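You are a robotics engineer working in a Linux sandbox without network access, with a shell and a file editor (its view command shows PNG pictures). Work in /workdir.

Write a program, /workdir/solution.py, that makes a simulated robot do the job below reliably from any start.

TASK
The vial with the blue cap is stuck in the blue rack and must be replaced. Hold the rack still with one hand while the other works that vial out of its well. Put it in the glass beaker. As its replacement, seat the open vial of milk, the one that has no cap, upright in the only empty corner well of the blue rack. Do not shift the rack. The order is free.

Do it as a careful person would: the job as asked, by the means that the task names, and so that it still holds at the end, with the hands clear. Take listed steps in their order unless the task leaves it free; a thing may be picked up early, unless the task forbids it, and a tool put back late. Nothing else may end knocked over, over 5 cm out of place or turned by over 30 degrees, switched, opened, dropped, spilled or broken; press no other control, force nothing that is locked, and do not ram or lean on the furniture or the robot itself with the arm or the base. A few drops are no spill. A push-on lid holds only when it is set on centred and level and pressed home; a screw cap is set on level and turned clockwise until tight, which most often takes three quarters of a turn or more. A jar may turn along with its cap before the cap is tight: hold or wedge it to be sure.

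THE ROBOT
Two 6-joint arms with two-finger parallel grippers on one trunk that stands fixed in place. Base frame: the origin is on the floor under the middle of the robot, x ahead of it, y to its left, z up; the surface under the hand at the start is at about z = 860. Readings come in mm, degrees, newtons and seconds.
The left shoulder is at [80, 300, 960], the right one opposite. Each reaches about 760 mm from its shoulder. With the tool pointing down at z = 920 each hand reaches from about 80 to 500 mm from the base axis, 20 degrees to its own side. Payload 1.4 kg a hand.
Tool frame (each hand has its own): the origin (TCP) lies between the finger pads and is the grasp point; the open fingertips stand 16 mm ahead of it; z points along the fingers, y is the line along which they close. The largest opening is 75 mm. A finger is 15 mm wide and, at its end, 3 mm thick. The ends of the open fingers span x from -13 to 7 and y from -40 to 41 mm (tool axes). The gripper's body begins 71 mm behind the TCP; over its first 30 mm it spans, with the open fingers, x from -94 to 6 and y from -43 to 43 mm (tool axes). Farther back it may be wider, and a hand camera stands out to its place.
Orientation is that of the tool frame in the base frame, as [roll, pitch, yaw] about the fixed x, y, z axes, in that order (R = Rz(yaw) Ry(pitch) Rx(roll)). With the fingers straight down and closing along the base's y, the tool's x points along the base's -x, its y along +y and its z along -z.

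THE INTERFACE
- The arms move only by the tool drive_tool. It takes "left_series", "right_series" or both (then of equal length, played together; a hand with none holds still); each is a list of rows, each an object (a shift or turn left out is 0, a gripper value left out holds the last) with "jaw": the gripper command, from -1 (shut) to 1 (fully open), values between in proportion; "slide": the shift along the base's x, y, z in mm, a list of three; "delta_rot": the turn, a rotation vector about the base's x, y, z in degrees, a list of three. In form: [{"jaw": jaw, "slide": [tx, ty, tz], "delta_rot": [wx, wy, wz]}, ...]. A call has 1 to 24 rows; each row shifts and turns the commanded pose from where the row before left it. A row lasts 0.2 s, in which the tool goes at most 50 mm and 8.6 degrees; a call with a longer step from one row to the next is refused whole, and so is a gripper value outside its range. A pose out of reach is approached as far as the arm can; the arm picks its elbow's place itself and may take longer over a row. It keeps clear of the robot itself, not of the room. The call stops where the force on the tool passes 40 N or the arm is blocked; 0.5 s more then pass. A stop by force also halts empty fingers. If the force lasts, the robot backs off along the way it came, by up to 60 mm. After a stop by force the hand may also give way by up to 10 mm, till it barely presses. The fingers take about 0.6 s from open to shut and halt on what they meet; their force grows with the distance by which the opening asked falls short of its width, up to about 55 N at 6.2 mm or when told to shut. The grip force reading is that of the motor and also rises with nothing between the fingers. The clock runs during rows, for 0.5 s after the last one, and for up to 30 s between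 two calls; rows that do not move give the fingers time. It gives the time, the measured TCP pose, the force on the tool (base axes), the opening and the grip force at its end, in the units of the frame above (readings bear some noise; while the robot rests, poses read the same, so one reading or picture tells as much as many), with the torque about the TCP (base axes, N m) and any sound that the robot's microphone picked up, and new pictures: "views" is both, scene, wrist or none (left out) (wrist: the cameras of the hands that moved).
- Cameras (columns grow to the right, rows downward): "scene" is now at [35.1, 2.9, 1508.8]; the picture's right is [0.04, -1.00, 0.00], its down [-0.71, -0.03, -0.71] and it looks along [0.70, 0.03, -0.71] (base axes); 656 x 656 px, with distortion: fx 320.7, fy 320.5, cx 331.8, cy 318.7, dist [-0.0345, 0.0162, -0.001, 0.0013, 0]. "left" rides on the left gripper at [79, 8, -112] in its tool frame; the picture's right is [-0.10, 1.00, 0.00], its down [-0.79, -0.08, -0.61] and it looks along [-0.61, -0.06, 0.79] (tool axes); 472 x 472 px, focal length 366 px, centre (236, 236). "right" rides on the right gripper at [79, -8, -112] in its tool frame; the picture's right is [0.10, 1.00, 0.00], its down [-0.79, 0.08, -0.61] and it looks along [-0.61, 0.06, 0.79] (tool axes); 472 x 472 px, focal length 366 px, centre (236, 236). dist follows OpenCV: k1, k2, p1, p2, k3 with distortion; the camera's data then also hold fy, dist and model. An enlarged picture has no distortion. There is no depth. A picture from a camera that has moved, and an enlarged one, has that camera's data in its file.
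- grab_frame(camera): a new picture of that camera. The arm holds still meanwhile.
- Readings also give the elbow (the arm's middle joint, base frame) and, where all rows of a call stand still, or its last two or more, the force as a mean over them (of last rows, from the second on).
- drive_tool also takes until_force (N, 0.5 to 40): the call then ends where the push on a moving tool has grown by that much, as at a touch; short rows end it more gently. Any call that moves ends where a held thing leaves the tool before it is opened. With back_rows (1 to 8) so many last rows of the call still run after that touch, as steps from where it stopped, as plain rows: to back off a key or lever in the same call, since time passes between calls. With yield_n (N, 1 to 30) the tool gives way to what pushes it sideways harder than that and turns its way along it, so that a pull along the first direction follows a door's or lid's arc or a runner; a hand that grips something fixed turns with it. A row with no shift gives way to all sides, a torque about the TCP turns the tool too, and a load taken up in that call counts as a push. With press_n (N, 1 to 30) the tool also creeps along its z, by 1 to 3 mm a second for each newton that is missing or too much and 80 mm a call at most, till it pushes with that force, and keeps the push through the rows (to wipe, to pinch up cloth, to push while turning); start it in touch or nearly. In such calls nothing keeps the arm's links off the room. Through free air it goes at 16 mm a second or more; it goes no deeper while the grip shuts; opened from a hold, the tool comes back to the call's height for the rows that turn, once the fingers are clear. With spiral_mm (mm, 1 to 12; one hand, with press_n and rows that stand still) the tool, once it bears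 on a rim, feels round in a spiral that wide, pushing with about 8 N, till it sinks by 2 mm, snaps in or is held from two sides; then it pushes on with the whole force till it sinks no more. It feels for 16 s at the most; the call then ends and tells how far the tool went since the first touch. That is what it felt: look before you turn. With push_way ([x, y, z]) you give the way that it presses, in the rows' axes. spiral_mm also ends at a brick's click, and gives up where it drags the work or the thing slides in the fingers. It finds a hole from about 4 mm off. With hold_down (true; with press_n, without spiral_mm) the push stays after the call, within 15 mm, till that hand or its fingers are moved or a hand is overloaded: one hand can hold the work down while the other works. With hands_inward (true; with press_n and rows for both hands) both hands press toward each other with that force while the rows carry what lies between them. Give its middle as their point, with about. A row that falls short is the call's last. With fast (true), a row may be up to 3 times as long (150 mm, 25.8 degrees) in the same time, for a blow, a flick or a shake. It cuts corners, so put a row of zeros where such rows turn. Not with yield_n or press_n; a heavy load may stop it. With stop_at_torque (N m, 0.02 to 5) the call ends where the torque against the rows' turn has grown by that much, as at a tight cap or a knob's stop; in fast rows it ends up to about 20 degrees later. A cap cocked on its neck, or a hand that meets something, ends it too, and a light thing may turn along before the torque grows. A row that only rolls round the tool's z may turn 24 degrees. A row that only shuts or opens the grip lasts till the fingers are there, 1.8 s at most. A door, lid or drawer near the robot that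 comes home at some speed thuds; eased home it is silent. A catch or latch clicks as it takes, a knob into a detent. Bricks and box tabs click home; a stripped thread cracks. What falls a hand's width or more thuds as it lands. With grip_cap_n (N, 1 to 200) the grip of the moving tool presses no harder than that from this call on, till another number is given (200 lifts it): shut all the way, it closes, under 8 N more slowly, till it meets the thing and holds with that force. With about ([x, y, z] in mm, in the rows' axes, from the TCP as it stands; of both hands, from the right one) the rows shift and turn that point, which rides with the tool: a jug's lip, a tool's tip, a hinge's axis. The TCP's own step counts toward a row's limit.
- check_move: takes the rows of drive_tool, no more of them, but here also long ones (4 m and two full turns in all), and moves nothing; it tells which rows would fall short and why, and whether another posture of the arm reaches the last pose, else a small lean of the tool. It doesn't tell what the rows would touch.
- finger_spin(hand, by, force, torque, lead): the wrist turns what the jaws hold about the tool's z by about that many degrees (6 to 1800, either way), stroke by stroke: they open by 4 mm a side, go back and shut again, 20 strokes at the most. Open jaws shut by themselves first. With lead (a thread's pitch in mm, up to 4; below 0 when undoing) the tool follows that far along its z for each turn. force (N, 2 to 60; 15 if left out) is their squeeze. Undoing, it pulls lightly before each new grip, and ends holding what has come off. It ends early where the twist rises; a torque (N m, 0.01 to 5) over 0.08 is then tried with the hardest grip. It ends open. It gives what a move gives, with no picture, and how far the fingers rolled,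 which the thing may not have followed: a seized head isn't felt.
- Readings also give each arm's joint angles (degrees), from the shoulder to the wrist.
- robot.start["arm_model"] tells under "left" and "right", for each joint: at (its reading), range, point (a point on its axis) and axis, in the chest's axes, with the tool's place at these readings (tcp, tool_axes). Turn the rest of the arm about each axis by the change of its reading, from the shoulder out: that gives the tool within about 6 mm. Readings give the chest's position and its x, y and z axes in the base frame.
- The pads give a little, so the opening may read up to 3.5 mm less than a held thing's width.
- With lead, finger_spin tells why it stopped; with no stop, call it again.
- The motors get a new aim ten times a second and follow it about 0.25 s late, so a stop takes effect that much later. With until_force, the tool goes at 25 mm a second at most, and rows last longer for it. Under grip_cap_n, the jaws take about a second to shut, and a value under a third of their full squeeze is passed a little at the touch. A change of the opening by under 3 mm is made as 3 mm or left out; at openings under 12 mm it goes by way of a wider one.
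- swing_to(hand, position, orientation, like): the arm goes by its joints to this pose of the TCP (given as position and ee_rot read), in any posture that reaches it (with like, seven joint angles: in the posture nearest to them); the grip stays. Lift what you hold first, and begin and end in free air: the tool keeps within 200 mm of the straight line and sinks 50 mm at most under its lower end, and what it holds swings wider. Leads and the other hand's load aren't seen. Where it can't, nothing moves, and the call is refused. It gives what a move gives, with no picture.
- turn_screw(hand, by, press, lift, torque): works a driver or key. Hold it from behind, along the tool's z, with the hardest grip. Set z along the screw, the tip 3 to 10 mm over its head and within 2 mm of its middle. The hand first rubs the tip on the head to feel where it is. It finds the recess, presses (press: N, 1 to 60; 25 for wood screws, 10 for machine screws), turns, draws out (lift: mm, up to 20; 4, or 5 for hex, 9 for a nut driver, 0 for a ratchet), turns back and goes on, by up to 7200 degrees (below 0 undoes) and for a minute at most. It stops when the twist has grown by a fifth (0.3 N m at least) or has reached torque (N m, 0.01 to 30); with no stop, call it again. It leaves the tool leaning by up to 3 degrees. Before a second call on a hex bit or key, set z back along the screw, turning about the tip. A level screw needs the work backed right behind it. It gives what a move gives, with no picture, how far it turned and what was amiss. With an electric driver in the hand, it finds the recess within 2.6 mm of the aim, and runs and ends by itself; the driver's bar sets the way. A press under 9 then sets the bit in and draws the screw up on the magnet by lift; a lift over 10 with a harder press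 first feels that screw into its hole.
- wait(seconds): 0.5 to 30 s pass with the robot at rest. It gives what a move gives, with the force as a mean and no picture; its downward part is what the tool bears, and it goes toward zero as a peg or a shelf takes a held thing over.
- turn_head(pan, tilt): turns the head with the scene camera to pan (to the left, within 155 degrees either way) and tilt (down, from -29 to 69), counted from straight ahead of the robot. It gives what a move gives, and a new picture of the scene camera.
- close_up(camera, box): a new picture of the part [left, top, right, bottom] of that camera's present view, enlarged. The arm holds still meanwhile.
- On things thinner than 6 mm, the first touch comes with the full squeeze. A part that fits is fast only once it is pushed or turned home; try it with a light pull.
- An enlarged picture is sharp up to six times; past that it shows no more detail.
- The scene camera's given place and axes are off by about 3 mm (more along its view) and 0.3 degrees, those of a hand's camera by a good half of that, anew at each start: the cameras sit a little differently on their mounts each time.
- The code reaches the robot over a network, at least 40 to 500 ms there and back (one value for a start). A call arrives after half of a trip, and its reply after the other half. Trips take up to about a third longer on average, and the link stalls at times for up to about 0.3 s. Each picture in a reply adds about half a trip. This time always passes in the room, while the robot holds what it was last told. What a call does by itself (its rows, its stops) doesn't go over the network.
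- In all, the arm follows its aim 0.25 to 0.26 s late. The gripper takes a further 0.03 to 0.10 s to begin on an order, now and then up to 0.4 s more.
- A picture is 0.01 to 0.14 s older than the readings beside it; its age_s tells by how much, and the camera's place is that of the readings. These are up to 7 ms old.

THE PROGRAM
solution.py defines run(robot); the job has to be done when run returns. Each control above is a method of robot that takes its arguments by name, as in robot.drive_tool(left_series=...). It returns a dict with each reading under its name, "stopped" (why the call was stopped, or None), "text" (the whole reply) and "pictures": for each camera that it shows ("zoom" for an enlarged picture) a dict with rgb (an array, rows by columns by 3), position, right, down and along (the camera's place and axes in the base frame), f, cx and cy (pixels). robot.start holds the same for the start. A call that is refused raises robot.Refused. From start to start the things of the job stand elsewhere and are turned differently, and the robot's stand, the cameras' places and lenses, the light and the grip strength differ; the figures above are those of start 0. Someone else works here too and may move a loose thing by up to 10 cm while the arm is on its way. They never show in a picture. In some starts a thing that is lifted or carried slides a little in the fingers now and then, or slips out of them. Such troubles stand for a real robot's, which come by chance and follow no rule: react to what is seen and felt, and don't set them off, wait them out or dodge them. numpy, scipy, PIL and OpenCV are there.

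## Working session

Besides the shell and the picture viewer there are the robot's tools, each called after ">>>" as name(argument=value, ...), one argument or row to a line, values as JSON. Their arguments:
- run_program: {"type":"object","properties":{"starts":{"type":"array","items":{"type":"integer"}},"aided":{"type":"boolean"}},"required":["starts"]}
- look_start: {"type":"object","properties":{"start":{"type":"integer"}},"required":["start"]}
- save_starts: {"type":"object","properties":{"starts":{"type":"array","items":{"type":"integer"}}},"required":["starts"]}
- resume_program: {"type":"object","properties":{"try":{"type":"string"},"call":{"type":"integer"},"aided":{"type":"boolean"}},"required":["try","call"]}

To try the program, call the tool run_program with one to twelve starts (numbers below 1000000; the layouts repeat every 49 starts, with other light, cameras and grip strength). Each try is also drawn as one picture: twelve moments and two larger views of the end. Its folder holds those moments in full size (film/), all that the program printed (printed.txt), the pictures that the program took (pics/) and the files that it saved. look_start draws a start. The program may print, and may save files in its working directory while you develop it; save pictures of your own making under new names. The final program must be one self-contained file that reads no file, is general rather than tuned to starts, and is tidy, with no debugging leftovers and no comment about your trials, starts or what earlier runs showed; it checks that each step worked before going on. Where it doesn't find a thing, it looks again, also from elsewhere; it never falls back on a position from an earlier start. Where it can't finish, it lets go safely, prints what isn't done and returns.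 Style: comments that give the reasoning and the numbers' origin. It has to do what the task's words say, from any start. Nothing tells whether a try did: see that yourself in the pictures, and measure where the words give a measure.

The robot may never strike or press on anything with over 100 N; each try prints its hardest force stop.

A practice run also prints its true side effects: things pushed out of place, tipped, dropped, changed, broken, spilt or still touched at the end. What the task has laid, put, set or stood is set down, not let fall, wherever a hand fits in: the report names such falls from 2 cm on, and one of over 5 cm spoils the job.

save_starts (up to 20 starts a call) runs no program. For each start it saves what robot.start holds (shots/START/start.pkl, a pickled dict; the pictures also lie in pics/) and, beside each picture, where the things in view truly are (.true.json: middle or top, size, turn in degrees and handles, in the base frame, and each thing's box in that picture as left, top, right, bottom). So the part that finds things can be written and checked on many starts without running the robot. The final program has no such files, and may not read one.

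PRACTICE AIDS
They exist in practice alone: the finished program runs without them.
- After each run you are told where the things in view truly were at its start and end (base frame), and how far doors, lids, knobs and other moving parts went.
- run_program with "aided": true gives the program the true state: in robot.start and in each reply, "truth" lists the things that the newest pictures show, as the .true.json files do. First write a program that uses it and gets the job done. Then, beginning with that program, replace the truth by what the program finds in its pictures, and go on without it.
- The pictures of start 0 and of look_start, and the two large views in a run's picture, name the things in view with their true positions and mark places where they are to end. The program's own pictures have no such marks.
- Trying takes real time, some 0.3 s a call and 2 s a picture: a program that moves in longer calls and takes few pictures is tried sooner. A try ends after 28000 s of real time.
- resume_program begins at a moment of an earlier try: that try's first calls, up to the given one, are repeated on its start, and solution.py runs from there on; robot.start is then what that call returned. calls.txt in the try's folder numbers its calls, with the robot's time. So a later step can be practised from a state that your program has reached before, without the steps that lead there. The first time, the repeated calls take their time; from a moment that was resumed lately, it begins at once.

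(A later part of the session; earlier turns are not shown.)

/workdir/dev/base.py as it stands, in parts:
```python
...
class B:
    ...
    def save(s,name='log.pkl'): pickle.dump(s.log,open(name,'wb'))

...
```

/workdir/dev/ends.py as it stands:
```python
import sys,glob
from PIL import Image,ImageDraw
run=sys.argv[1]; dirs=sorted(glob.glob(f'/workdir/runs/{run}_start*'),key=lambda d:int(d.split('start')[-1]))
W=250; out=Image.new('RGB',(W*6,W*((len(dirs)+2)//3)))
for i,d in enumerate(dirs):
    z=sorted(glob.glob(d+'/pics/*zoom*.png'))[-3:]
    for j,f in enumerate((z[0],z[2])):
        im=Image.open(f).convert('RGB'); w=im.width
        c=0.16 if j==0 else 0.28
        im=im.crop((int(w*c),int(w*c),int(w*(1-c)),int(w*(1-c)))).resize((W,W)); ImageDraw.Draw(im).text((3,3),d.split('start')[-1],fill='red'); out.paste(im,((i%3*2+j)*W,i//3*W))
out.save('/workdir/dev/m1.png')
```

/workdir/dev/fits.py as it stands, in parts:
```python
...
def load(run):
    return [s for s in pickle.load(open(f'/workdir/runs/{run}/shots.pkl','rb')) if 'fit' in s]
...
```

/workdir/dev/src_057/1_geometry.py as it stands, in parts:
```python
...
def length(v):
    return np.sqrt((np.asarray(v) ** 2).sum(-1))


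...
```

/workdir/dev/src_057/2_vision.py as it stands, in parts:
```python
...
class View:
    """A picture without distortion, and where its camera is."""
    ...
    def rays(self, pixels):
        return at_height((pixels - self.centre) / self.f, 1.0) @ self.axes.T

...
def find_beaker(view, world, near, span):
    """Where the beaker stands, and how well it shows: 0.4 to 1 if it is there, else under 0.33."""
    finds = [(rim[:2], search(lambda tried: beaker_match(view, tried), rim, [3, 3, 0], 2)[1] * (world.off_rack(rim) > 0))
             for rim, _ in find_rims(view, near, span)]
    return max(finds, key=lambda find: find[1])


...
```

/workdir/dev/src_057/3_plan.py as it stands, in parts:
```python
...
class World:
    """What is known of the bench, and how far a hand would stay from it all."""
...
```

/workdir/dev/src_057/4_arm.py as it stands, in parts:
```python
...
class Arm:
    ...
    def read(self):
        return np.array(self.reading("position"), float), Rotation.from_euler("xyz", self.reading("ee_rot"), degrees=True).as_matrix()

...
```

View /workdir/dev/m1.png

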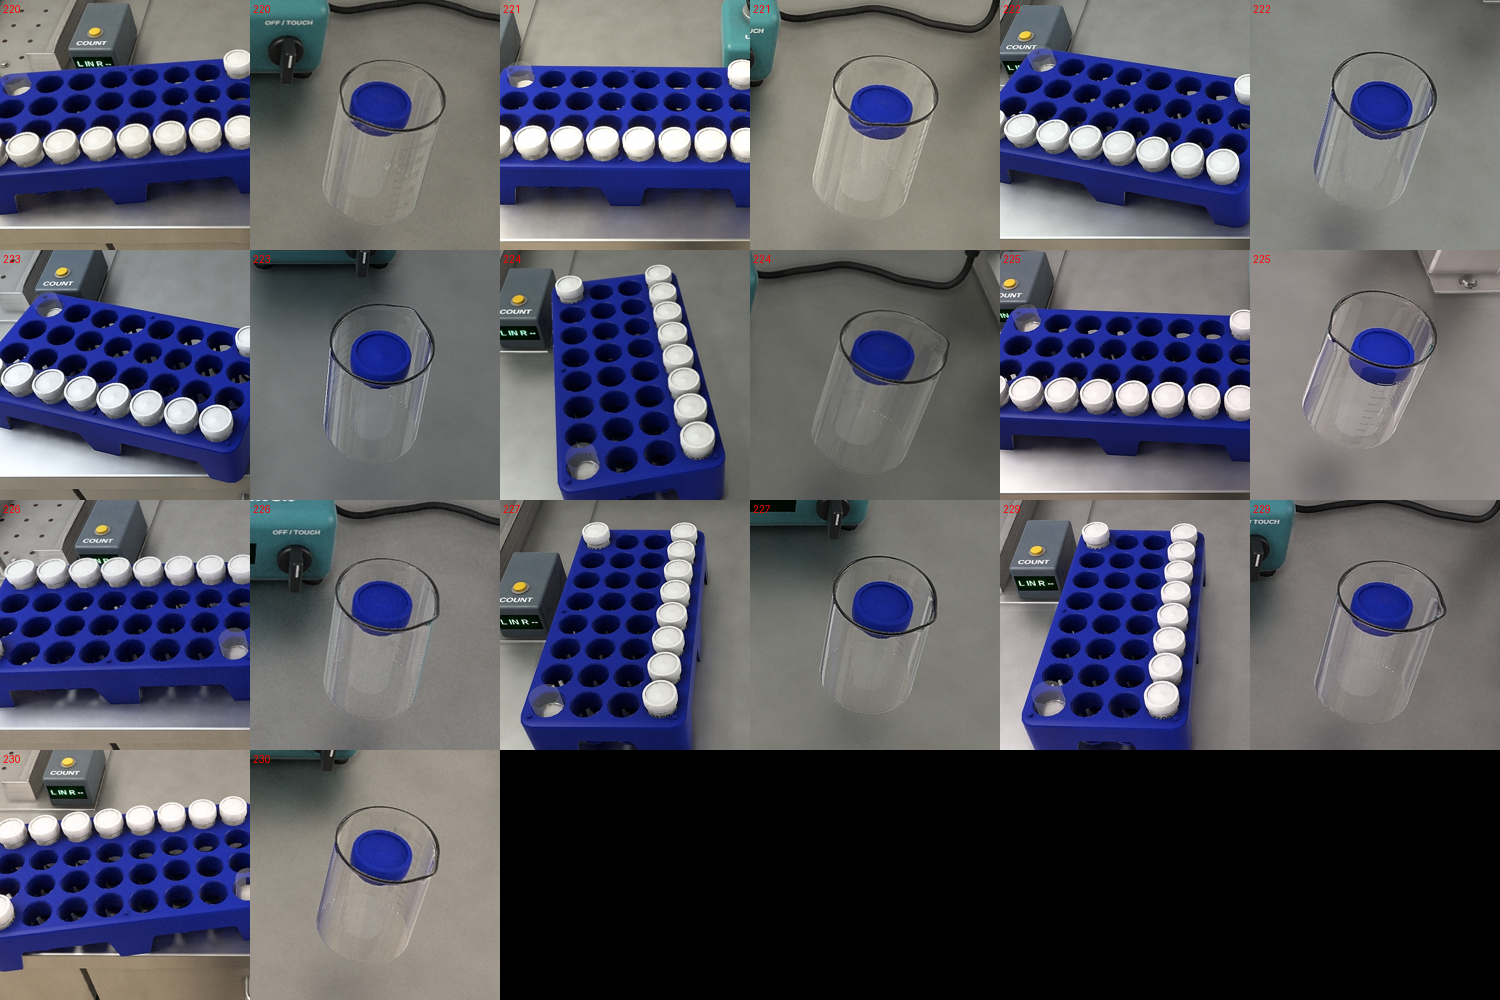

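>>> run_program(
  starts=[245,246,247,248,249,258,259,231,232,233],
)

```text
start 245: the program ran to its end; ended at 339 s after 158 calls; force stops 0; side effects: none; picture: runs/058_start245/film.png
truly, at the start (base frame, mm): sample rack middle [634.0, 187.0, 903.0], turned 16.0 degrees; lab beaker middle [514.0, -64.0, 907.0], turned -163.0 degrees; spare vial middle [530.0, -209.0, 898.0], turned -66.0 degrees; sample vial middle [460.0, 210.0, 923.0], turned 106.0 degrees; vial cap middle [460.0, 210.0, 958.0], turned 106.0 degrees; vial cap middle [505.0, 223.0, 958.0], turned 106.0 degrees; vial cap middle [549.0, 235.0, 958.0], turned 106.0 degrees; sample vial middle [497.0, 77.0, 923.0], turned 106.0 degrees; vial cap middle [593.0, 247.0, 958.0], turned 106.0 degrees; vial cap middle [497.0, 77.0, 958.0], turned 106.0 degrees; vial cap middle [638.0, 260.0, 958.0], turned 106.0 degrees; mixer switch middle [698.0, -90.0, 896.0], turned to 0.0 degrees (shut 0.0, open 60.0); right bench drawer middle [552.0, -13.0, 718.0], slid to 0.0 (shut 0.0, open 360.0); vortex mixer plug middle [778.0, -318.0, 935.0], turned 180.0 degrees; vial cap middle [682.0, 272.0, 958.0], turned 106.0 degrees; vortex mixer cord middle [793.0, -227.0, 870.0]
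truly, at the end (base frame, mm): sample rack middle [634.0, 187.0, 903.0], turned 16.0 degrees; lab beaker middle [514.0, -64.0, 907.0], turned -163.0 degrees; spare vial middle [809.0, 166.0, 923.0], turned -12.0 degrees; vial cap middle [460.0, 210.0, 958.0], turned 106.0 degrees; vial cap middle [505.0, 223.0, 958.0], turned 106.0 degrees; sample vial middle [460.0, 210.0, 923.0], turned 106.0 degrees; vial cap middle [549.0, 235.0, 958.0], turned 106.0 degrees; vial cap middle [593.0, 247.0, 958.0], turned 106.0 degrees; right bay front latch middle [692.0, 575.0, 984.0], turned to 90.0 degrees (shut 0.0, open 90.0); vial cap middle [638.0, 260.0, 958.0], turned 106.0 degrees
truly, parts that move: mixer switch turns from 0 (shut) to 60 (open) degrees: 0 at the start, 0 to 0 on the way, 0 at the end; right bench drawer slides from 0 (shut) to 360 (open) mm: 0 at the start, 0 to 0 on the way, 0 at the end; right bay front latch turns from 0 (shut) to 90 (open) degrees: 90 at the start, 90 to 90 on the way, 90 at the end; mixer cup slides from 0 (shut) to 4 (open) mm: -0 at the start, -0 to -0 on the way, -0 at the end; count button slides from 0 (shut) to 3 (open) mm: -0 at the start, -0 to -0 on the way, -0 at the end
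Done: both vials are seen in their places.

start 246: the program ran to its end; ended at 304 s after 173 calls; force stops 0; side effects: none; picture: runs/058_start246/film.png
truly, at the start (base frame, mm): sample rack middle [534.0, 210.0, 903.0], turned 108.0 degrees; lab beaker middle [594.0, -60.0, 907.0], turned -82.0 degrees; spare vial middle [518.0, -238.0, 898.0], turned 128.0 degrees; sample vial middle [447.0, 254.0, 923.0], turned -162.0 degrees; vial cap middle [447.0, 254.0, 958.0], turned -162.0 degrees; sample vial middle [461.0, 210.0, 923.0], turned -162.0 degrees; vial cap middle [418.0, 341.0, 958.0], turned -162.0 degrees; vial cap middle [461.0, 210.0, 958.0], turned -162.0 degrees; sample vial middle [476.0, 167.0, 923.0], turned -162.0 degrees; vial cap middle [476.0, 167.0, 958.0], turned -162.0 degrees; sample vial middle [490.0, 123.0, 923.0], turned -162.0 degrees; vial cap middle [490.0, 123.0, 958.0], turned -162.0 degrees; sample vial middle [504.0, 79.0, 923.0], turned -162.0 degrees; vial cap middle [504.0, 79.0, 958.0], turned -162.0 degrees; vial cap middle [592.0, 253.0, 958.0], turned -162.0 degrees; sample vial middle [519.0, 36.0, 923.0], turned -162.0 degrees
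truly, at the end (base frame, mm): sample rack middle [534.0, 210.0, 903.0], turned 108.0 degrees; lab beaker middle [594.0, -60.0, 907.0], turned -82.0 degrees; spare vial middle [551.0, 383.0, 923.0], turned 167.0 degrees; vial cap middle [418.0, 341.0, 958.0], turned -162.0 degrees; sample vial middle [418.0, 341.0, 923.0], turned -162.0 degrees; vial cap middle [433.0, 298.0, 958.0], turned -162.0 degrees; sample vial middle [433.0, 298.0, 923.0], turned -162.0 degrees; vial cap middle [447.0, 254.0, 958.0], turned -162.0 degrees; sample vial middle [447.0, 254.0, 923.0], turned -162.0 degrees; vial cap middle [461.0, 210.0, 958.0], turned -162.0 degrees; sample vial middle [461.0, 210.0, 923.0], turned -162.0 degrees; vial cap middle [476.0, 167.0, 958.0], turned -162.0 degrees; sample vial middle [476.0, 167.0, 923.0], turned -162.0 degrees; right bay front latch middle [692.0, 525.0, 984.0], turned to 90.0 degrees (shut 0.0, open 90.0); vial cap middle [490.0, 123.0, 958.0], turned -162.0 degrees; sample vial middle [490.0, 123.0, 923.0], turned -162.0 degrees
truly, parts that move: right bench drawer slides from 0 (shut) to 360 (open) mm: 0 at the start, 0 to 0 on the way, 0 at the end; mixer switch turns from 0 (shut) to 60 (open) degrees: 0 at the start, 0 to 0 on the way, 0 at the end; right bay front latch turns from 0 (shut) to 90 (open) degrees: 90 at the start, 90 to 90 on the way, 90 at the end; count button slides from 0 (shut) to 3 (open) mm: -0 at the start, -0 to -0 on the way, -0 at the end; mixer cup slides from 0 (shut) to 4 (open) mm: -0 at the start, -0 to -0 on the way, -0 at the end
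Done: both vials are seen in their places.

start 247: the program ran to its end; ended at 216 s after 127 calls; force stops 0; side effects: none; picture: runs/058_start247/film.png
truly, at the start (base frame, mm): sample rack middle [647.0, 193.0, 903.0], turned -6.0 degrees; lab beaker middle [550.0, -121.0, 907.0], turned 22.0 degrees; spare vial middle [459.0, -215.0, 898.0], turned -110.0 degrees; sample vial middle [495.0, 280.0, 923.0], turned 84.0 degrees; vial cap middle [495.0, 280.0, 958.0], turned 84.0 degrees; sample vial middle [479.0, 142.0, 923.0], turned 84.0 degrees; sample vial middle [540.0, 274.0, 923.0], turned 84.0 degrees; vial cap middle [479.0, 142.0, 958.0], turned 84.0 degrees; vial cap middle [540.0, 274.0, 958.0], turned 84.0 degrees; vial cap middle [586.0, 269.0, 958.0], turned 84.0 degrees; mixer switch middle [648.0, -90.0, 896.0], turned to 0.0 degrees (shut 0.0, open 60.0); vortex mixer plug middle [728.0, -318.0, 935.0], turned 180.0 degrees; vial cap middle [632.0, 264.0, 958.0], turned 84.0 degrees; right bench drawer middle [502.0, -13.0, 718.0], slid to 0.0 (shut 0.0, open 360.0); vortex mixer cord middle [743.0, -227.0, 870.0]; vial cap middle [678.0, 259.0, 958.0], turned 84.0 degrees
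truly, at the end (base frame, mm): sample rack middle [647.0, 193.0, 903.0], turned -6.0 degrees; spare vial middle [560.0, -113.0, 902.0], turned 67.0 degrees; lab beaker middle [550.0, -121.0, 907.0], turned 22.0 degrees; spare vial middle [801.0, 104.0, 923.0], turned -79.0 degrees; vial cap middle [495.0, 279.0, 958.0], turned 84.0 degrees; sample vial middle [495.0, 279.0, 923.0], turned 84.0 degrees; vial cap middle [541.0, 274.0, 958.0], turned 84.0 degrees; sample vial middle [541.0, 274.0, 923.0], turned 84.0 degrees; right bay front latch middle [642.0, 575.0, 984.0], turned to 90.0 degrees (shut 0.0, open 90.0); vial cap middle [586.0, 269.0, 958.0], turned 84.0 degrees; vial cap middle [479.0, 142.0, 958.0], turned 84.0 degrees; vial cap middle [632.0, 264.0, 958.0], turned 84.0 degrees; count button middle [678.0, 395.0, 932.0], slid to -0.0 (shut 0.0, open 3.0); sample vial middle [479.0, 142.0, 923.0], turned 84.0 degrees
truly, parts that move: mixer switch turns from 0 (shut) to 60 (open) degrees: 0 at the start, 0 to 0 on the way, 0 at the end; right bench drawer slides from 0 (shut) to 360 (open) mm: 0 at the start, 0 to 0 on the way, 0 at the end; right bay front latch turns from 0 (shut) to 90 (open) degrees: 90 at the start, 90 to 90 on the way, 90 at the end; mixer cup slides from 0 (shut) to 4 (open) mm: -0 at the start, -0 to -0 on the way, -0 at the end; count button slides from 0 (shut) to 3 (open) mm: -0 at the start, -0 to -0 on the way, -0 at the end
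Done: both vials are seen in their places.

start 248: the program ran to its end; ended at 229 s after 134 calls; force stops 0; side effects: none; picture: runs/058_start248/film.png
truly, at the start (base frame, mm): sample rack middle [564.0, 126.0, 903.0], turned -1.0 degrees; lab beaker middle [618.0, -194.0, 907.0], turned -138.0 degrees; spare vial middle [520.0, -160.0, 898.0], turned 135.0 degrees; sample vial middle [405.0, 199.0, 923.0], turned 89.0 degrees; sample vial middle [451.0, 198.0, 923.0], turned 89.0 degrees; vial cap middle [405.0, 199.0, 958.0], turned 89.0 degrees; vial cap middle [451.0, 198.0, 958.0], turned 89.0 degrees; sample vial middle [497.0, 197.0, 923.0], turned 89.0 degrees; vial cap middle [497.0, 197.0, 958.0], turned 89.0 degrees; vial cap middle [543.0, 196.0, 958.0], turned 89.0 degrees; vial cap middle [589.0, 194.0, 958.0], turned 89.0 degrees; sample vial middle [401.0, 61.0, 923.0], turned 89.0 degrees; vial cap middle [401.0, 61.0, 958.0], turned 89.0 degrees; vial cap middle [635.0, 193.0, 958.0], turned 89.0 degrees; vial cap middle [681.0, 192.0, 958.0], turned 89.0 degrees; vial cap middle [585.0, 56.0, 958.0], turned 89.0 degrees
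truly, at the end (base frame, mm): sample rack middle [564.0, 126.0, 903.0], turned -1.0 degrees; spare vial middle [619.0, -193.0, 902.0], turned 66.0 degrees; lab beaker middle [618.0, -194.0, 907.0], turned -138.0 degrees; spare vial middle [722.0, 54.0, 923.0], turned 140.0 degrees; tray 5 rack front left well top [723.0, 53.0, 885.0], turned -1.0 degrees; vial cap middle [405.0, 199.0, 958.0], turned 89.0 degrees; sample vial middle [405.0, 199.0, 923.0], turned 89.0 degrees; vial cap middle [451.0, 198.0, 958.0], turned 89.0 degrees; vial cap middle [497.0, 197.0, 958.0], turned 89.0 degrees; vial cap middle [543.0, 195.0, 958.0], turned 89.0 degrees; right bay front latch middle [692.0, 575.0, 984.0], turned to 90.0 degrees (shut 0.0, open 90.0); vial cap middle [589.0, 194.0, 958.0], turned 89.0 degrees; vial cap middle [619.0, -193.0, 937.0], turned 66.0 degrees
truly, parts that move: right bench drawer slides from 0 (shut) to 360 (open) mm: 0 at the start, 0 to 0 on the way, 0 at the end; mixer switch turns from 0 (shut) to 60 (open) degrees: 0 at the start, 0 to 0 on the way, 0 at the end; right bay front latch turns from 0 (shut) to 90 (open) degrees: 90 at the start, 90 to 90 on the way, 90 at the end; mixer cup slides from 0 (shut) to 4 (open) mm: -0 at the start, -0 to -0 on the way, -0 at the end
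Done: both vials are seen in their places.

start 249: the program ran to its end; ended at 891 s after 367 calls; force stops 0; side effects: spilled 29 ml or g; something was spilt; picture: runs/058_start249/film.png
truly, at the start (base frame, mm): sample rack middle [526.0, 285.0, 903.0], turned -101.0 degrees; lab beaker middle [623.0, -88.0, 907.0], turned -116.0 degrees; spare vial middle [539.0, -120.0, 898.0], turned 20.0 degrees; tray 5 rack front left well top [429.0, 139.0, 885.0], turned -101.0 degrees; vial cap middle [454.0, 275.0, 958.0], turned -11.0 degrees; sample vial middle [590.0, 250.0, 923.0], turned -11.0 degrees; sample vial middle [581.0, 204.0, 923.0], turned -11.0 degrees; sample vial middle [598.0, 295.0, 923.0], turned -11.0 degrees; vial cap middle [590.0, 250.0, 958.0], turned -11.0 degrees; vial cap middle [581.0, 204.0, 958.0], turned -11.0 degrees; vial cap middle [598.0, 295.0, 958.0], turned -11.0 degrees; sample vial middle [573.0, 159.0, 923.0], turned -11.0 degrees; sample vial middle [607.0, 340.0, 923.0], turned -11.0 degrees; vial cap middle [573.0, 159.0, 958.0], turned -11.0 degrees; vial cap middle [607.0, 340.0, 958.0], turned -11.0 degrees; sample vial middle [564.0, 114.0, 923.0], turned -11.0 degrees
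truly, at the end (base frame, mm): sample rack middle [526.0, 285.0, 903.0], turned -101.0 degrees; lab beaker middle [636.0, -84.0, 907.0], turned -114.0 degrees; spare vial middle [551.0, -139.0, 877.0], turned -56.0 degrees; vial cap middle [488.0, 456.0, 958.0], turned -11.0 degrees; sample vial middle [488.0, 456.0, 923.0], turned -11.0 degrees; vial cap middle [623.0, 431.0, 958.0], turned -11.0 degrees; vial cap middle [615.0, 385.0, 958.0], turned -11.0 degrees; vial cap middle [607.0, 340.0, 958.0], turned -11.0 degrees; sample vial middle [623.0, 431.0, 923.0], turned -11.0 degrees; sample vial middle [615.0, 385.0, 923.0], turned -11.0 degrees; vial cap middle [598.0, 295.0, 958.0], turned -11.0 degrees; sample vial middle [607.0, 340.0, 923.0], turned -11.0 degrees; sample vial middle [598.0, 295.0, 923.0], turned -11.0 degrees; vial cap middle [590.0, 250.0, 958.0], turned -11.0 degrees; sample vial middle [590.0, 250.0, 923.0], turned -11.0 degrees; vial cap middle [581.0, 204.0, 958.0], turned -11.0 degrees
truly, parts that move: right bench drawer slides from 0 (shut) to 360 (open) mm: 0 at the start, 0 to 0 on the way, 0 at the end; mixer switch turns from 0 (shut) to 60 (open) degrees: 0 at the start, 0 to 0 on the way, 0 at the end; mixer cup slides from 0 (shut) to 4 (open) mm: -0 at the start, -0 to -0 on the way, -0 at the end; right bay front latch turns from 0 (shut) to 90 (open) degrees: 90 at the start, 90 to 90 on the way, 90 at the end
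Setback: the right hand was stopped: stopped in row 18 (right hand): the held thing left the tool; the commanded pose is now the measured one.
Setback: the vial of milk is not where it was.
Setback: the vial of milk is not where it was.
Setback: the vial of milk is not where it was.
Setback: the vial of milk is not where it was.
Setback: the vial of milk is not where it was.
Setback: the vial of milk is not where it was.
Setback: the vial of milk is not where it was.
Not done: the vial of milk is not in the corner well.

start 258: the program ran to its end; ended at 303 s after 168 calls; force stops 0; side effects: none; picture: runs/058_start258/film.png
truly, at the start (base frame, mm): sample rack middle [585.0, 127.0, 903.0], turned 19.0 degrees; lab beaker middle [575.0, -257.0, 907.0], turned -121.0 degrees; spare vial middle [429.0, -140.0, 898.0], turned 174.0 degrees; sample vial middle [410.0, 140.0, 923.0], turned 109.0 degrees; vial cap middle [454.0, 155.0, 958.0], turned 109.0 degrees; vial cap middle [410.0, 140.0, 958.0], turned 109.0 degrees; vial cap middle [497.0, 170.0, 958.0], turned 109.0 degrees; vial cap middle [541.0, 185.0, 958.0], turned 109.0 degrees; vial cap middle [584.0, 200.0, 958.0], turned 109.0 degrees; vial cap middle [628.0, 215.0, 958.0], turned 109.0 degrees; vial cap middle [671.0, 230.0, 958.0], turned 109.0 degrees; sample vial middle [455.0, 9.0, 923.0], turned 109.0 degrees; vial cap middle [455.0, 9.0, 958.0], turned 109.0 degrees; right bench drawer middle [552.0, -63.0, 718.0], slid to 0.0 (shut 0.0, open 360.0); vial cap middle [715.0, 245.0, 958.0], turned 109.0 degrees; vial cap middle [629.0, 69.0, 958.0], turned 109.0 degrees
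truly, at the end (base frame, mm): sample rack middle [585.0, 127.0, 903.0], turned 19.0 degrees; lab beaker middle [576.0, -259.0, 907.0], turned -121.0 degrees; spare vial middle [763.0, 113.0, 923.0], turned -144.0 degrees; vial cap middle [410.0, 140.0, 958.0], turned 109.0 degrees; vial cap middle [454.0, 155.0, 958.0], turned 109.0 degrees; vial cap middle [497.0, 170.0, 958.0], turned 109.0 degrees; vial cap middle [581.0, -260.0, 937.0], turned 72.0 degrees; sample vial middle [410.0, 140.0, 923.0], turned 109.0 degrees; vial cap middle [541.0, 185.0, 958.0], turned 109.0 degrees; right bay front latch middle [692.0, 525.0, 984.0], turned to 90.0 degrees (shut 0.0, open 90.0); vial cap middle [584.0, 200.0, 958.0], turned 109.0 degrees; vial cap middle [628.0, 215.0, 958.0], turned 109.0 degrees
truly, parts that move: right bench drawer slides from 0 (shut) to 360 (open) mm: 0 at the start, 0 to 0 on the way, 0 at the end; mixer switch turns from 0 (shut) to 60 (open) degrees: 0 at the start, 0 to 0 on the way, 0 at the end; right bay front latch turns from 0 (shut) to 90 (open) degrees: 90 at the start, 90 to 90 on the way, 90 at the end; mixer cup slides from 0 (shut) to 4 (open) mm: -0 at the start, -0 to -0 on the way, -0 at the end; count button slides from 0 (shut) to 3 (open) mm: -0 at the start, -0 to -0 on the way, -0 at the end
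Done: both vials are seen in their places.

start 259: the program ran to its end; ended at 254 s after 133 calls; force stops 0; side effects: none; picture: runs/058_start259/film.png
truly, at the start (base frame, mm): sample rack middle [551.0, 196.0, 903.0], turned -10.0 degrees; lab beaker middle [601.0, -258.0, 907.0], turned 45.0 degrees; spare vial middle [528.0, -128.0, 898.0], turned -105.0 degrees; sample vial middle [404.0, 292.0, 923.0], turned 80.0 degrees; vial cap middle [404.0, 292.0, 958.0], turned 80.0 degrees; sample vial middle [450.0, 284.0, 923.0], turned 80.0 degrees; vial cap middle [450.0, 284.0, 958.0], turned 80.0 degrees; sample vial middle [495.0, 276.0, 923.0], turned 80.0 degrees; vial cap middle [495.0, 276.0, 958.0], turned 80.0 degrees; sample vial middle [540.0, 268.0, 923.0], turned 80.0 degrees; vial cap middle [540.0, 268.0, 958.0], turned 80.0 degrees; sample vial middle [380.0, 156.0, 923.0], turned 80.0 degrees; sample vial middle [586.0, 260.0, 923.0], turned 80.0 degrees; vial cap middle [380.0, 156.0, 958.0], turned 80.0 degrees; vial cap middle [586.0, 260.0, 958.0], turned 80.0 degrees; sample vial middle [631.0, 252.0, 923.0], turned 80.0 degrees
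truly, at the end (base frame, mm): sample rack middle [551.0, 196.0, 903.0], turned -10.0 degrees; lab beaker middle [601.0, -258.0, 907.0], turned 45.0 degrees; spare vial middle [699.0, 101.0, 923.0], turned -54.0 degrees; vial cap middle [404.0, 292.0, 958.0], turned 80.0 degrees; sample vial middle [404.0, 292.0, 923.0], turned 80.0 degrees; vial cap middle [450.0, 284.0, 958.0], turned 80.0 degrees; sample vial middle [450.0, 284.0, 923.0], turned 80.0 degrees; vial cap middle [495.0, 276.0, 958.0], turned 80.0 degrees; sample vial middle [495.0, 276.0, 923.0], turned 80.0 degrees; vial cap middle [540.0, 268.0, 958.0], turned 80.0 degrees; vial cap middle [381.0, 156.0, 958.0], turned 80.0 degrees; sample vial middle [540.0, 268.0, 923.0], turned 80.0 degrees; right bay front latch middle [642.0, 525.0, 984.0], turned to 90.0 degrees (shut 0.0, open 90.0); sample vial middle [381.0, 156.0, 923.0], turned 80.0 degrees; vial cap middle [586.0, 260.0, 958.0], turned 80.0 degrees; sample vial middle [586.0, 260.0, 923.0], turned 80.0 degrees
truly, parts that move: right bay front latch turns from 0 (shut) to 90 (open) degrees: 90 at the start, 90 to 90 on the way, 90 at the end; mixer switch turns from 0 (shut) to 60 (open) degrees: 0 at the start, 0 to 0 on the way, 0 at the end; right bench drawer slides from 0 (shut) to 360 (open) mm: 0 at the start, 0 to 0 on the way, 0 at the end; mixer cup slides from 0 (shut) to 4 (open) mm: -0 at the start, -0 to -0 on the way, -0 at the end; count button slides from 0 (shut) to 3 (open) mm: -0 at the start, -0 to -0 on the way, -0 at the end
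Done: both vials are seen in their places.

start 231: the program ran to its end; ended at 204 s after 129 calls; force stops 0; side effects: none; picture: runs/058_start231/film.png
truly, at the start (base frame, mm): sample rack middle [497.0, 215.0, 903.0], turned -67.0 degrees; lab beaker middle [519.0, -273.0, 907.0], turned -29.0 degrees; spare vial middle [474.0, -71.0, 898.0], turned 0.0 degrees; vial cap middle [371.0, 337.0, 958.0], turned 23.0 degrees; sample vial middle [371.0, 337.0, 923.0], turned 23.0 degrees; vial cap middle [499.0, 390.0, 958.0], turned 23.0 degrees; sample vial middle [499.0, 390.0, 923.0], turned 23.0 degrees; vial cap middle [516.0, 348.0, 958.0], turned 23.0 degrees; sample vial middle [516.0, 348.0, 923.0], turned 23.0 degrees; vial cap middle [534.0, 305.0, 958.0], turned 23.0 degrees; sample vial middle [534.0, 305.0, 923.0], turned 23.0 degrees; right bench drawer middle [502.0, -63.0, 718.0], slid to 0.0 (shut 0.0, open 360.0); vial cap middle [442.0, 167.0, 958.0], turned 23.0 degrees; vial cap middle [552.0, 263.0, 958.0], turned 23.0 degrees; mixer switch middle [648.0, -140.0, 896.0], turned to 0.0 degrees (shut 0.0, open 60.0); sample vial middle [552.0, 263.0, 923.0], turned 23.0 degrees
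truly, at the end (base frame, mm): sample rack middle [497.0, 215.0, 903.0], turned -67.0 degrees; lab beaker middle [518.0, -276.0, 907.0], turned -29.0 degrees; spare vial middle [495.0, 38.0, 923.0], turned 14.0 degrees; vial cap middle [371.0, 337.0, 958.0], turned 23.0 degrees; sample vial middle [371.0, 337.0, 923.0], turned 23.0 degrees; vial cap middle [498.0, 390.0, 958.0], turned 23.0 degrees; sample vial middle [498.0, 390.0, 923.0], turned 23.0 degrees; vial cap middle [516.0, 348.0, 958.0], turned 23.0 degrees; sample vial middle [516.0, 348.0, 923.0], turned 23.0 degrees; vial cap middle [534.0, 305.0, 958.0], turned 23.0 degrees; sample vial middle [534.0, 305.0, 923.0], turned 23.0 degrees; vial cap middle [524.0, -277.0, 937.0], turned -14.0 degrees; vial cap middle [552.0, 263.0, 958.0], turned 23.0 degrees; right bay front latch middle [642.0, 525.0, 984.0], turned to 90.0 degrees (shut 0.0, open 90.0); sample vial middle [552.0, 263.0, 923.0], turned 23.0 degrees; vial cap middle [570.0, 220.0, 958.0], turned 23.0 degrees
truly, parts that move: right bench drawer slides from 0 (shut) to 360 (open) mm: 0 at the start, 0 to 0 on the way, 0 at the end; mixer switch turns from 0 (shut) to 60 (open) degrees: 0 at the start, 0 to 0 on the way, 0 at the end; right bay front latch turns from 0 (shut) to 90 (open) degrees: 90 at the start, 90 to 90 on the way, 90 at the end; mixer cup slides from 0 (shut) to 4 (open) mm: -0 at the start, -0 to -0 on the way, -0 at the end
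Done: both vials are seen in their places.

start 232: the program ran to its end; ended at 409 s after 232 calls; force stops 0; side effects: none; picture: runs/058_start232/film.png
truly, at the start (base frame, mm): sample rack middle [610.0, 173.0, 903.0], turned 91.0 degrees; lab beaker middle [661.0, -234.0, 907.0], turned -108.0 degrees; spare vial middle [470.0, -332.0, 898.0], turned 1.0 degrees; sample vial middle [538.0, 286.0, 923.0], turned -178.0 degrees; sample vial middle [539.0, 240.0, 923.0], turned -178.0 degrees; vial cap middle [538.0, 286.0, 958.0], turned -178.0 degrees; vial cap middle [537.0, 332.0, 958.0], turned -178.0 degrees; vial cap middle [539.0, 240.0, 958.0], turned -178.0 degrees; sample vial middle [540.0, 194.0, 923.0], turned -178.0 degrees; vial cap middle [540.0, 194.0, 958.0], turned -178.0 degrees; sample vial middle [542.0, 148.0, 923.0], turned -178.0 degrees; vial cap middle [542.0, 148.0, 958.0], turned -178.0 degrees; sample vial middle [543.0, 102.0, 923.0], turned -178.0 degrees; vial cap middle [543.0, 102.0, 958.0], turned -178.0 degrees; sample vial middle [544.0, 56.0, 923.0], turned -178.0 degrees; vial cap middle [544.0, 56.0, 958.0], turned -178.0 degrees
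truly, at the end (base frame, mm): sample rack middle [610.0, 173.0, 903.0], turned 91.0 degrees; lab beaker middle [661.0, -234.0, 907.0], turned -108.0 degrees; spare vial middle [674.0, 335.0, 923.0], turned 51.0 degrees; vial cap middle [537.0, 332.0, 958.0], turned -179.0 degrees; sample vial middle [537.0, 332.0, 923.0], turned -179.0 degrees; vial cap middle [538.0, 286.0, 958.0], turned -179.0 degrees; sample vial middle [538.0, 286.0, 923.0], turned -179.0 degrees; vial cap middle [539.0, 240.0, 958.0], turned -179.0 degrees; sample vial middle [539.0, 240.0, 923.0], turned -179.0 degrees; vial cap middle [540.0, 194.0, 958.0], turned -179.0 degrees; sample vial middle [540.0, 194.0, 923.0], turned -179.0 degrees; vial cap middle [541.0, 148.0, 958.0], turned -179.0 degrees; sample vial middle [541.0, 148.0, 923.0], turned -179.0 degrees
truly, parts that move: right bench drawer slides from 0 (shut) to 360 (open) mm: 0 at the start, 0 to 0 on the way, 0 at the end; count button slides from 0 (shut) to 3 (open) mm: -0 at the start, -0 to -0 on the way, -0 at the end; right bay front latch turns from 0 (shut) to 90 (open) degrees: 90 at the start, 90 to 90 on the way, 90 at the end; mixer switch turns from 0 (shut) to 60 (open) degrees: 0 at the start, 0 to 0 on the way, 0 at the end; mixer cup slides from 0 (shut) to 4 (open) mm: -0 at the start, -0 to -0 on the way, -0 at the end
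Done: both vials are seen in their places.

start 233: the program ran to its end; ended at 242 s after 127 calls; force stops 0; side effects: none; picture: runs/058_start233/film.png
truly, at the start (base frame, mm): sample rack middle [556.0, 148.0, 903.0], turned -98.0 degrees; lab beaker middle [526.0, -297.0, 907.0], turned 47.0 degrees; spare vial middle [594.0, -159.0, 898.0], turned -171.0 degrees; sample vial middle [511.0, 317.0, 923.0], turned -8.0 degrees; vial cap middle [511.0, 317.0, 958.0], turned -8.0 degrees; vial cap middle [484.0, 135.0, 958.0], turned -8.0 degrees; sample vial middle [641.0, 252.0, 923.0], turned -8.0 degrees; sample vial middle [634.0, 206.0, 923.0], turned -8.0 degrees; sample vial middle [648.0, 297.0, 923.0], turned -8.0 degrees; vial cap middle [641.0, 252.0, 958.0], turned -8.0 degrees; vial cap middle [634.0, 206.0, 958.0], turned -8.0 degrees; vial cap middle [648.0, 297.0, 958.0], turned -8.0 degrees; right bench drawer middle [552.0, -113.0, 718.0], slid to 0.0 (shut 0.0, open 360.0); sample vial middle [628.0, 161.0, 923.0], turned -8.0 degrees; vial cap middle [628.0, 161.0, 958.0], turned -8.0 degrees; sample vial middle [621.0, 115.0, 923.0], turned -8.0 degrees
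truly, at the end (base frame, mm): sample rack middle [556.0, 148.0, 903.0], turned -98.0 degrees; lab beaker middle [526.0, -297.0, 907.0], turned 46.0 degrees; spare vial middle [463.0, -2.0, 923.0], turned -149.0 degrees; vial cap middle [511.0, 317.0, 958.0], turned -8.0 degrees; sample vial middle [511.0, 317.0, 923.0], turned -8.0 degrees; vial cap middle [531.0, -294.0, 937.0], turned -62.0 degrees; right bay front latch middle [692.0, 475.0, 984.0], turned to 90.0 degrees (shut 0.0, open 90.0); vial cap middle [648.0, 297.0, 958.0], turned -8.0 degrees; sample vial middle [648.0, 297.0, 923.0], turned -8.0 degrees; vial cap middle [641.0, 252.0, 958.0], turned -8.0 degrees; sample vial middle [641.0, 252.0, 923.0], turned -8.0 degrees; vial cap middle [634.0, 206.0, 958.0], turned -8.0 degrees
truly, parts that move: right bench drawer slides from 0 (shut) to 360 (open) mm: 0 at the start, 0 to 0 on the way, 0 at the end; mixer switch turns from 0 (shut) to 60 (open) degrees: 0 at the start, 0 to 0 on the way, 0 at the end; right bay front latch turns from 0 (shut) to 90 (open) degrees: 90 at the start, 90 to 90 on the way, 90 at the end; mixer cup slides from 0 (shut) to 4 (open) mm: -0 at the start, -0 to -0 on the way, -0 at the end
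Done: both vials are seen in their places.
```

```bash
cd /workdir && sed -i 's/c=0.16 if j==0/c=0.08 if j==0/' dev/ends.py && python3 dev/ends.py 058; ls runs/058_start249/film | head -20; wc -l runs/058_start249/calls.txt; ls runs/058_start249/pics | grep png | sed -n '18,60p' | tr '\n' ' '
```

```text
00_0s.png
01_76s.png
02_211s.png
03_344s.png
04_457s.png
05_522s.png
06_618s.png
07_701s.png
08_770s.png
09_780s.png
10_859s.png
11_891s.png
367 runs/058_start249/calls.txt
099_zoom.png 101_zoom.png 102_zoom.png 103_zoom.png 106_right.png 109_right.png 114_right.png 120_zoom.png 122_right.png 125_zoom.png 133_right.png 134_zoom.png 147_right.png 151_zoom.png 152_zoom.png 154_zoom.png 155_zoom.png 157_right.png 159_right.png 164_right.png 172_zoom.png 173_zoom.png 174_zoom.png 176_zoom.png 177_zoom.png 178_zoom.png 179_scene.png 180_zoom.png 181_scene.png 182_zoom.png 183_scene.png 184_zoom.png 185_scene.png 186_zoom.png 188_left.png 192_right.png 194_scene.png 196_right.png 198_right.png 200_right.png 203_zoom.png 204_zoom.png 205_zoom.png 
```

View /workdir/dev/m1.png

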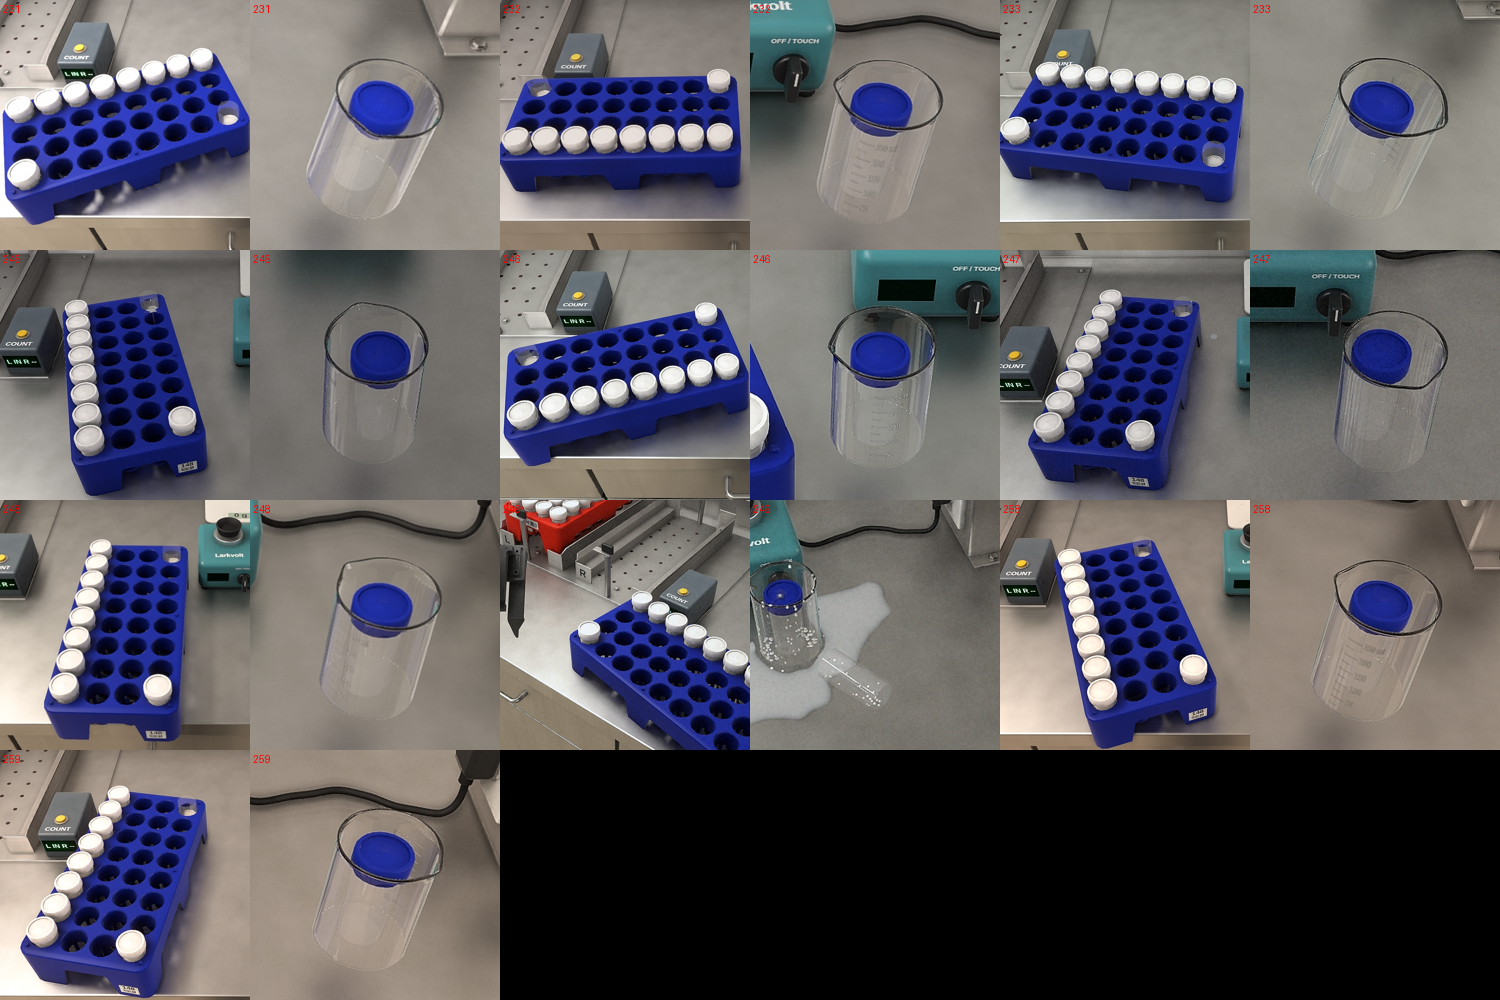

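```bash
cd /workdir && sed -n '163,171p' runs/058_start249/calls.txt | cut -c1-120 | tr '\n' ';'; python3 - <<'E'
import glob,json,numpy as np
from PIL import Image,ImageDraw
for f in sorted(glob.glob('/workdir/src/*.py')): exec(compile(open(f).read(),f,'exec'))
d='runs/058_start249/pics/'
w=World(); w.rack_xy,w.rack_yaw=np.array([526.,285]),-101
print()
for f in sorted(glob.glob(d+'*_zoom.png')):
    j=json.load(open(f[:-4]+'.json')); j=j.get('camera',j) if isinstance(j.get('camera'),dict) else j
    if j['position'][2]<1400: continue
    v=View(dict(j,rgb=np.array(Image.open(f).convert('RGB'))))
    ray=v.rays(np.array(v.rgb.shape[1::-1])/2); near=(v.position+ray*(910-v.position[2])/ray[2])[:2]
    if length(near-[625,-88])<30: print(f[-12:-9],np.round(find_beaker(v,w,near,40)[0]),end='; ')
out=Image.new('RGB',(1200,400))
for i,n in enumerate(('155_zoom','164_right','176_zoom')):
    im=Image.open(d+n+'.png').convert('RGB').resize((400,400)); ImageDraw.Draw(im).text((3,3),n,fill='red'); out.paste(im,(400*i,0))
out.save('dev/m1.png')
E
```

```text
163 365.5 s drive_tool;164 369.1 s drive_tool;165 370.5 s drive_tool;166 376.9 s drive_tool;167 377.4 s close_up;168 378.4 s close_up;169 379.5 s close_up;170 380.2 s close_up;171 381.0 s close_up;
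101 [626. -93.]; 152 [626. -93.]; 154 [626. -93.]; 173 [640. -88.]; 174 [640. -88.]; 204 [640. -88.]; 205 [640. -89.]; 206 [640. -88.]; 234 [640. -89.]; 235 [640. -89.]; 236 [640. -89.]; 268 [639. -89.]; 269 [640. -89.]; 270 [640. -89.]; 296 [640. -89.]; 297 [640. -88.]; 299 [640. -89.]; 330 [640. -88.]; 331 [640. -88.]; 332 [640. -88.]; 358 [640. -88.]; 359 [640. -88.]; 360 [640. -88.]; 390 [640. -88.]; 391 [640. -88.]; 392 [639. -88.]; 
```

View /workdir/dev/m1.png

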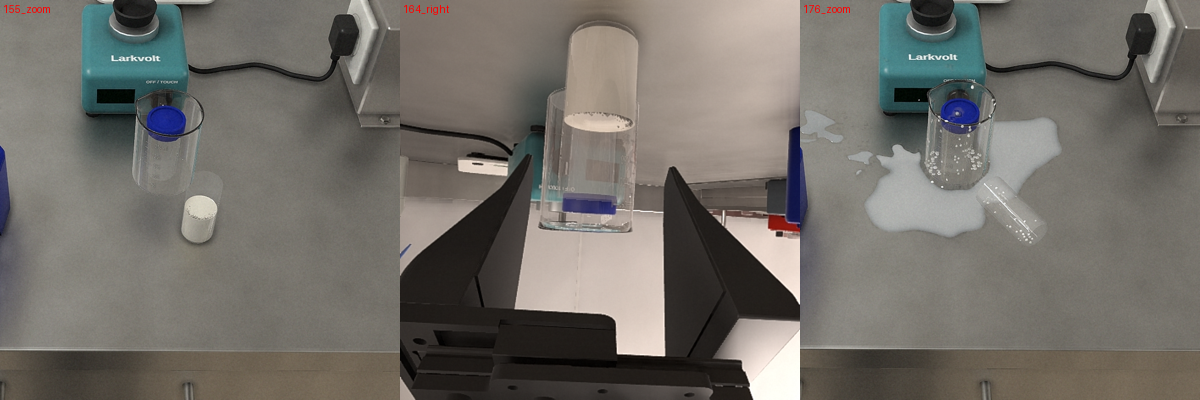

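>>> run_program(
  starts=[32],
)

```text
start 32: the simulator could not run this start; take another
```

```bash
cd /workdir && md5sum solution.py dev/candidate_057.py && grep -c -E "exec\(|open\(|pickle|truth|DBG|DEBUG" solution.py; grep -E "^(import|from) " solution.py | tr '\n' ';'; echo; grep -l Setback runs/05[78]_start*/printed.txt
```

```text
6d9d5929ff9b2dcef079352aa08cfb47  solution.py
6d9d5929ff9b2dcef079352aa08cfb47  dev/candidate_057.py
0
import contextlib;import copy;from collections import namedtuple;import cv2;import numpy as np;from scipy.ndimage import uniform_filter1d;from scipy.spatial.transform import Rotation;
runs/058_start249/printed.txt
```

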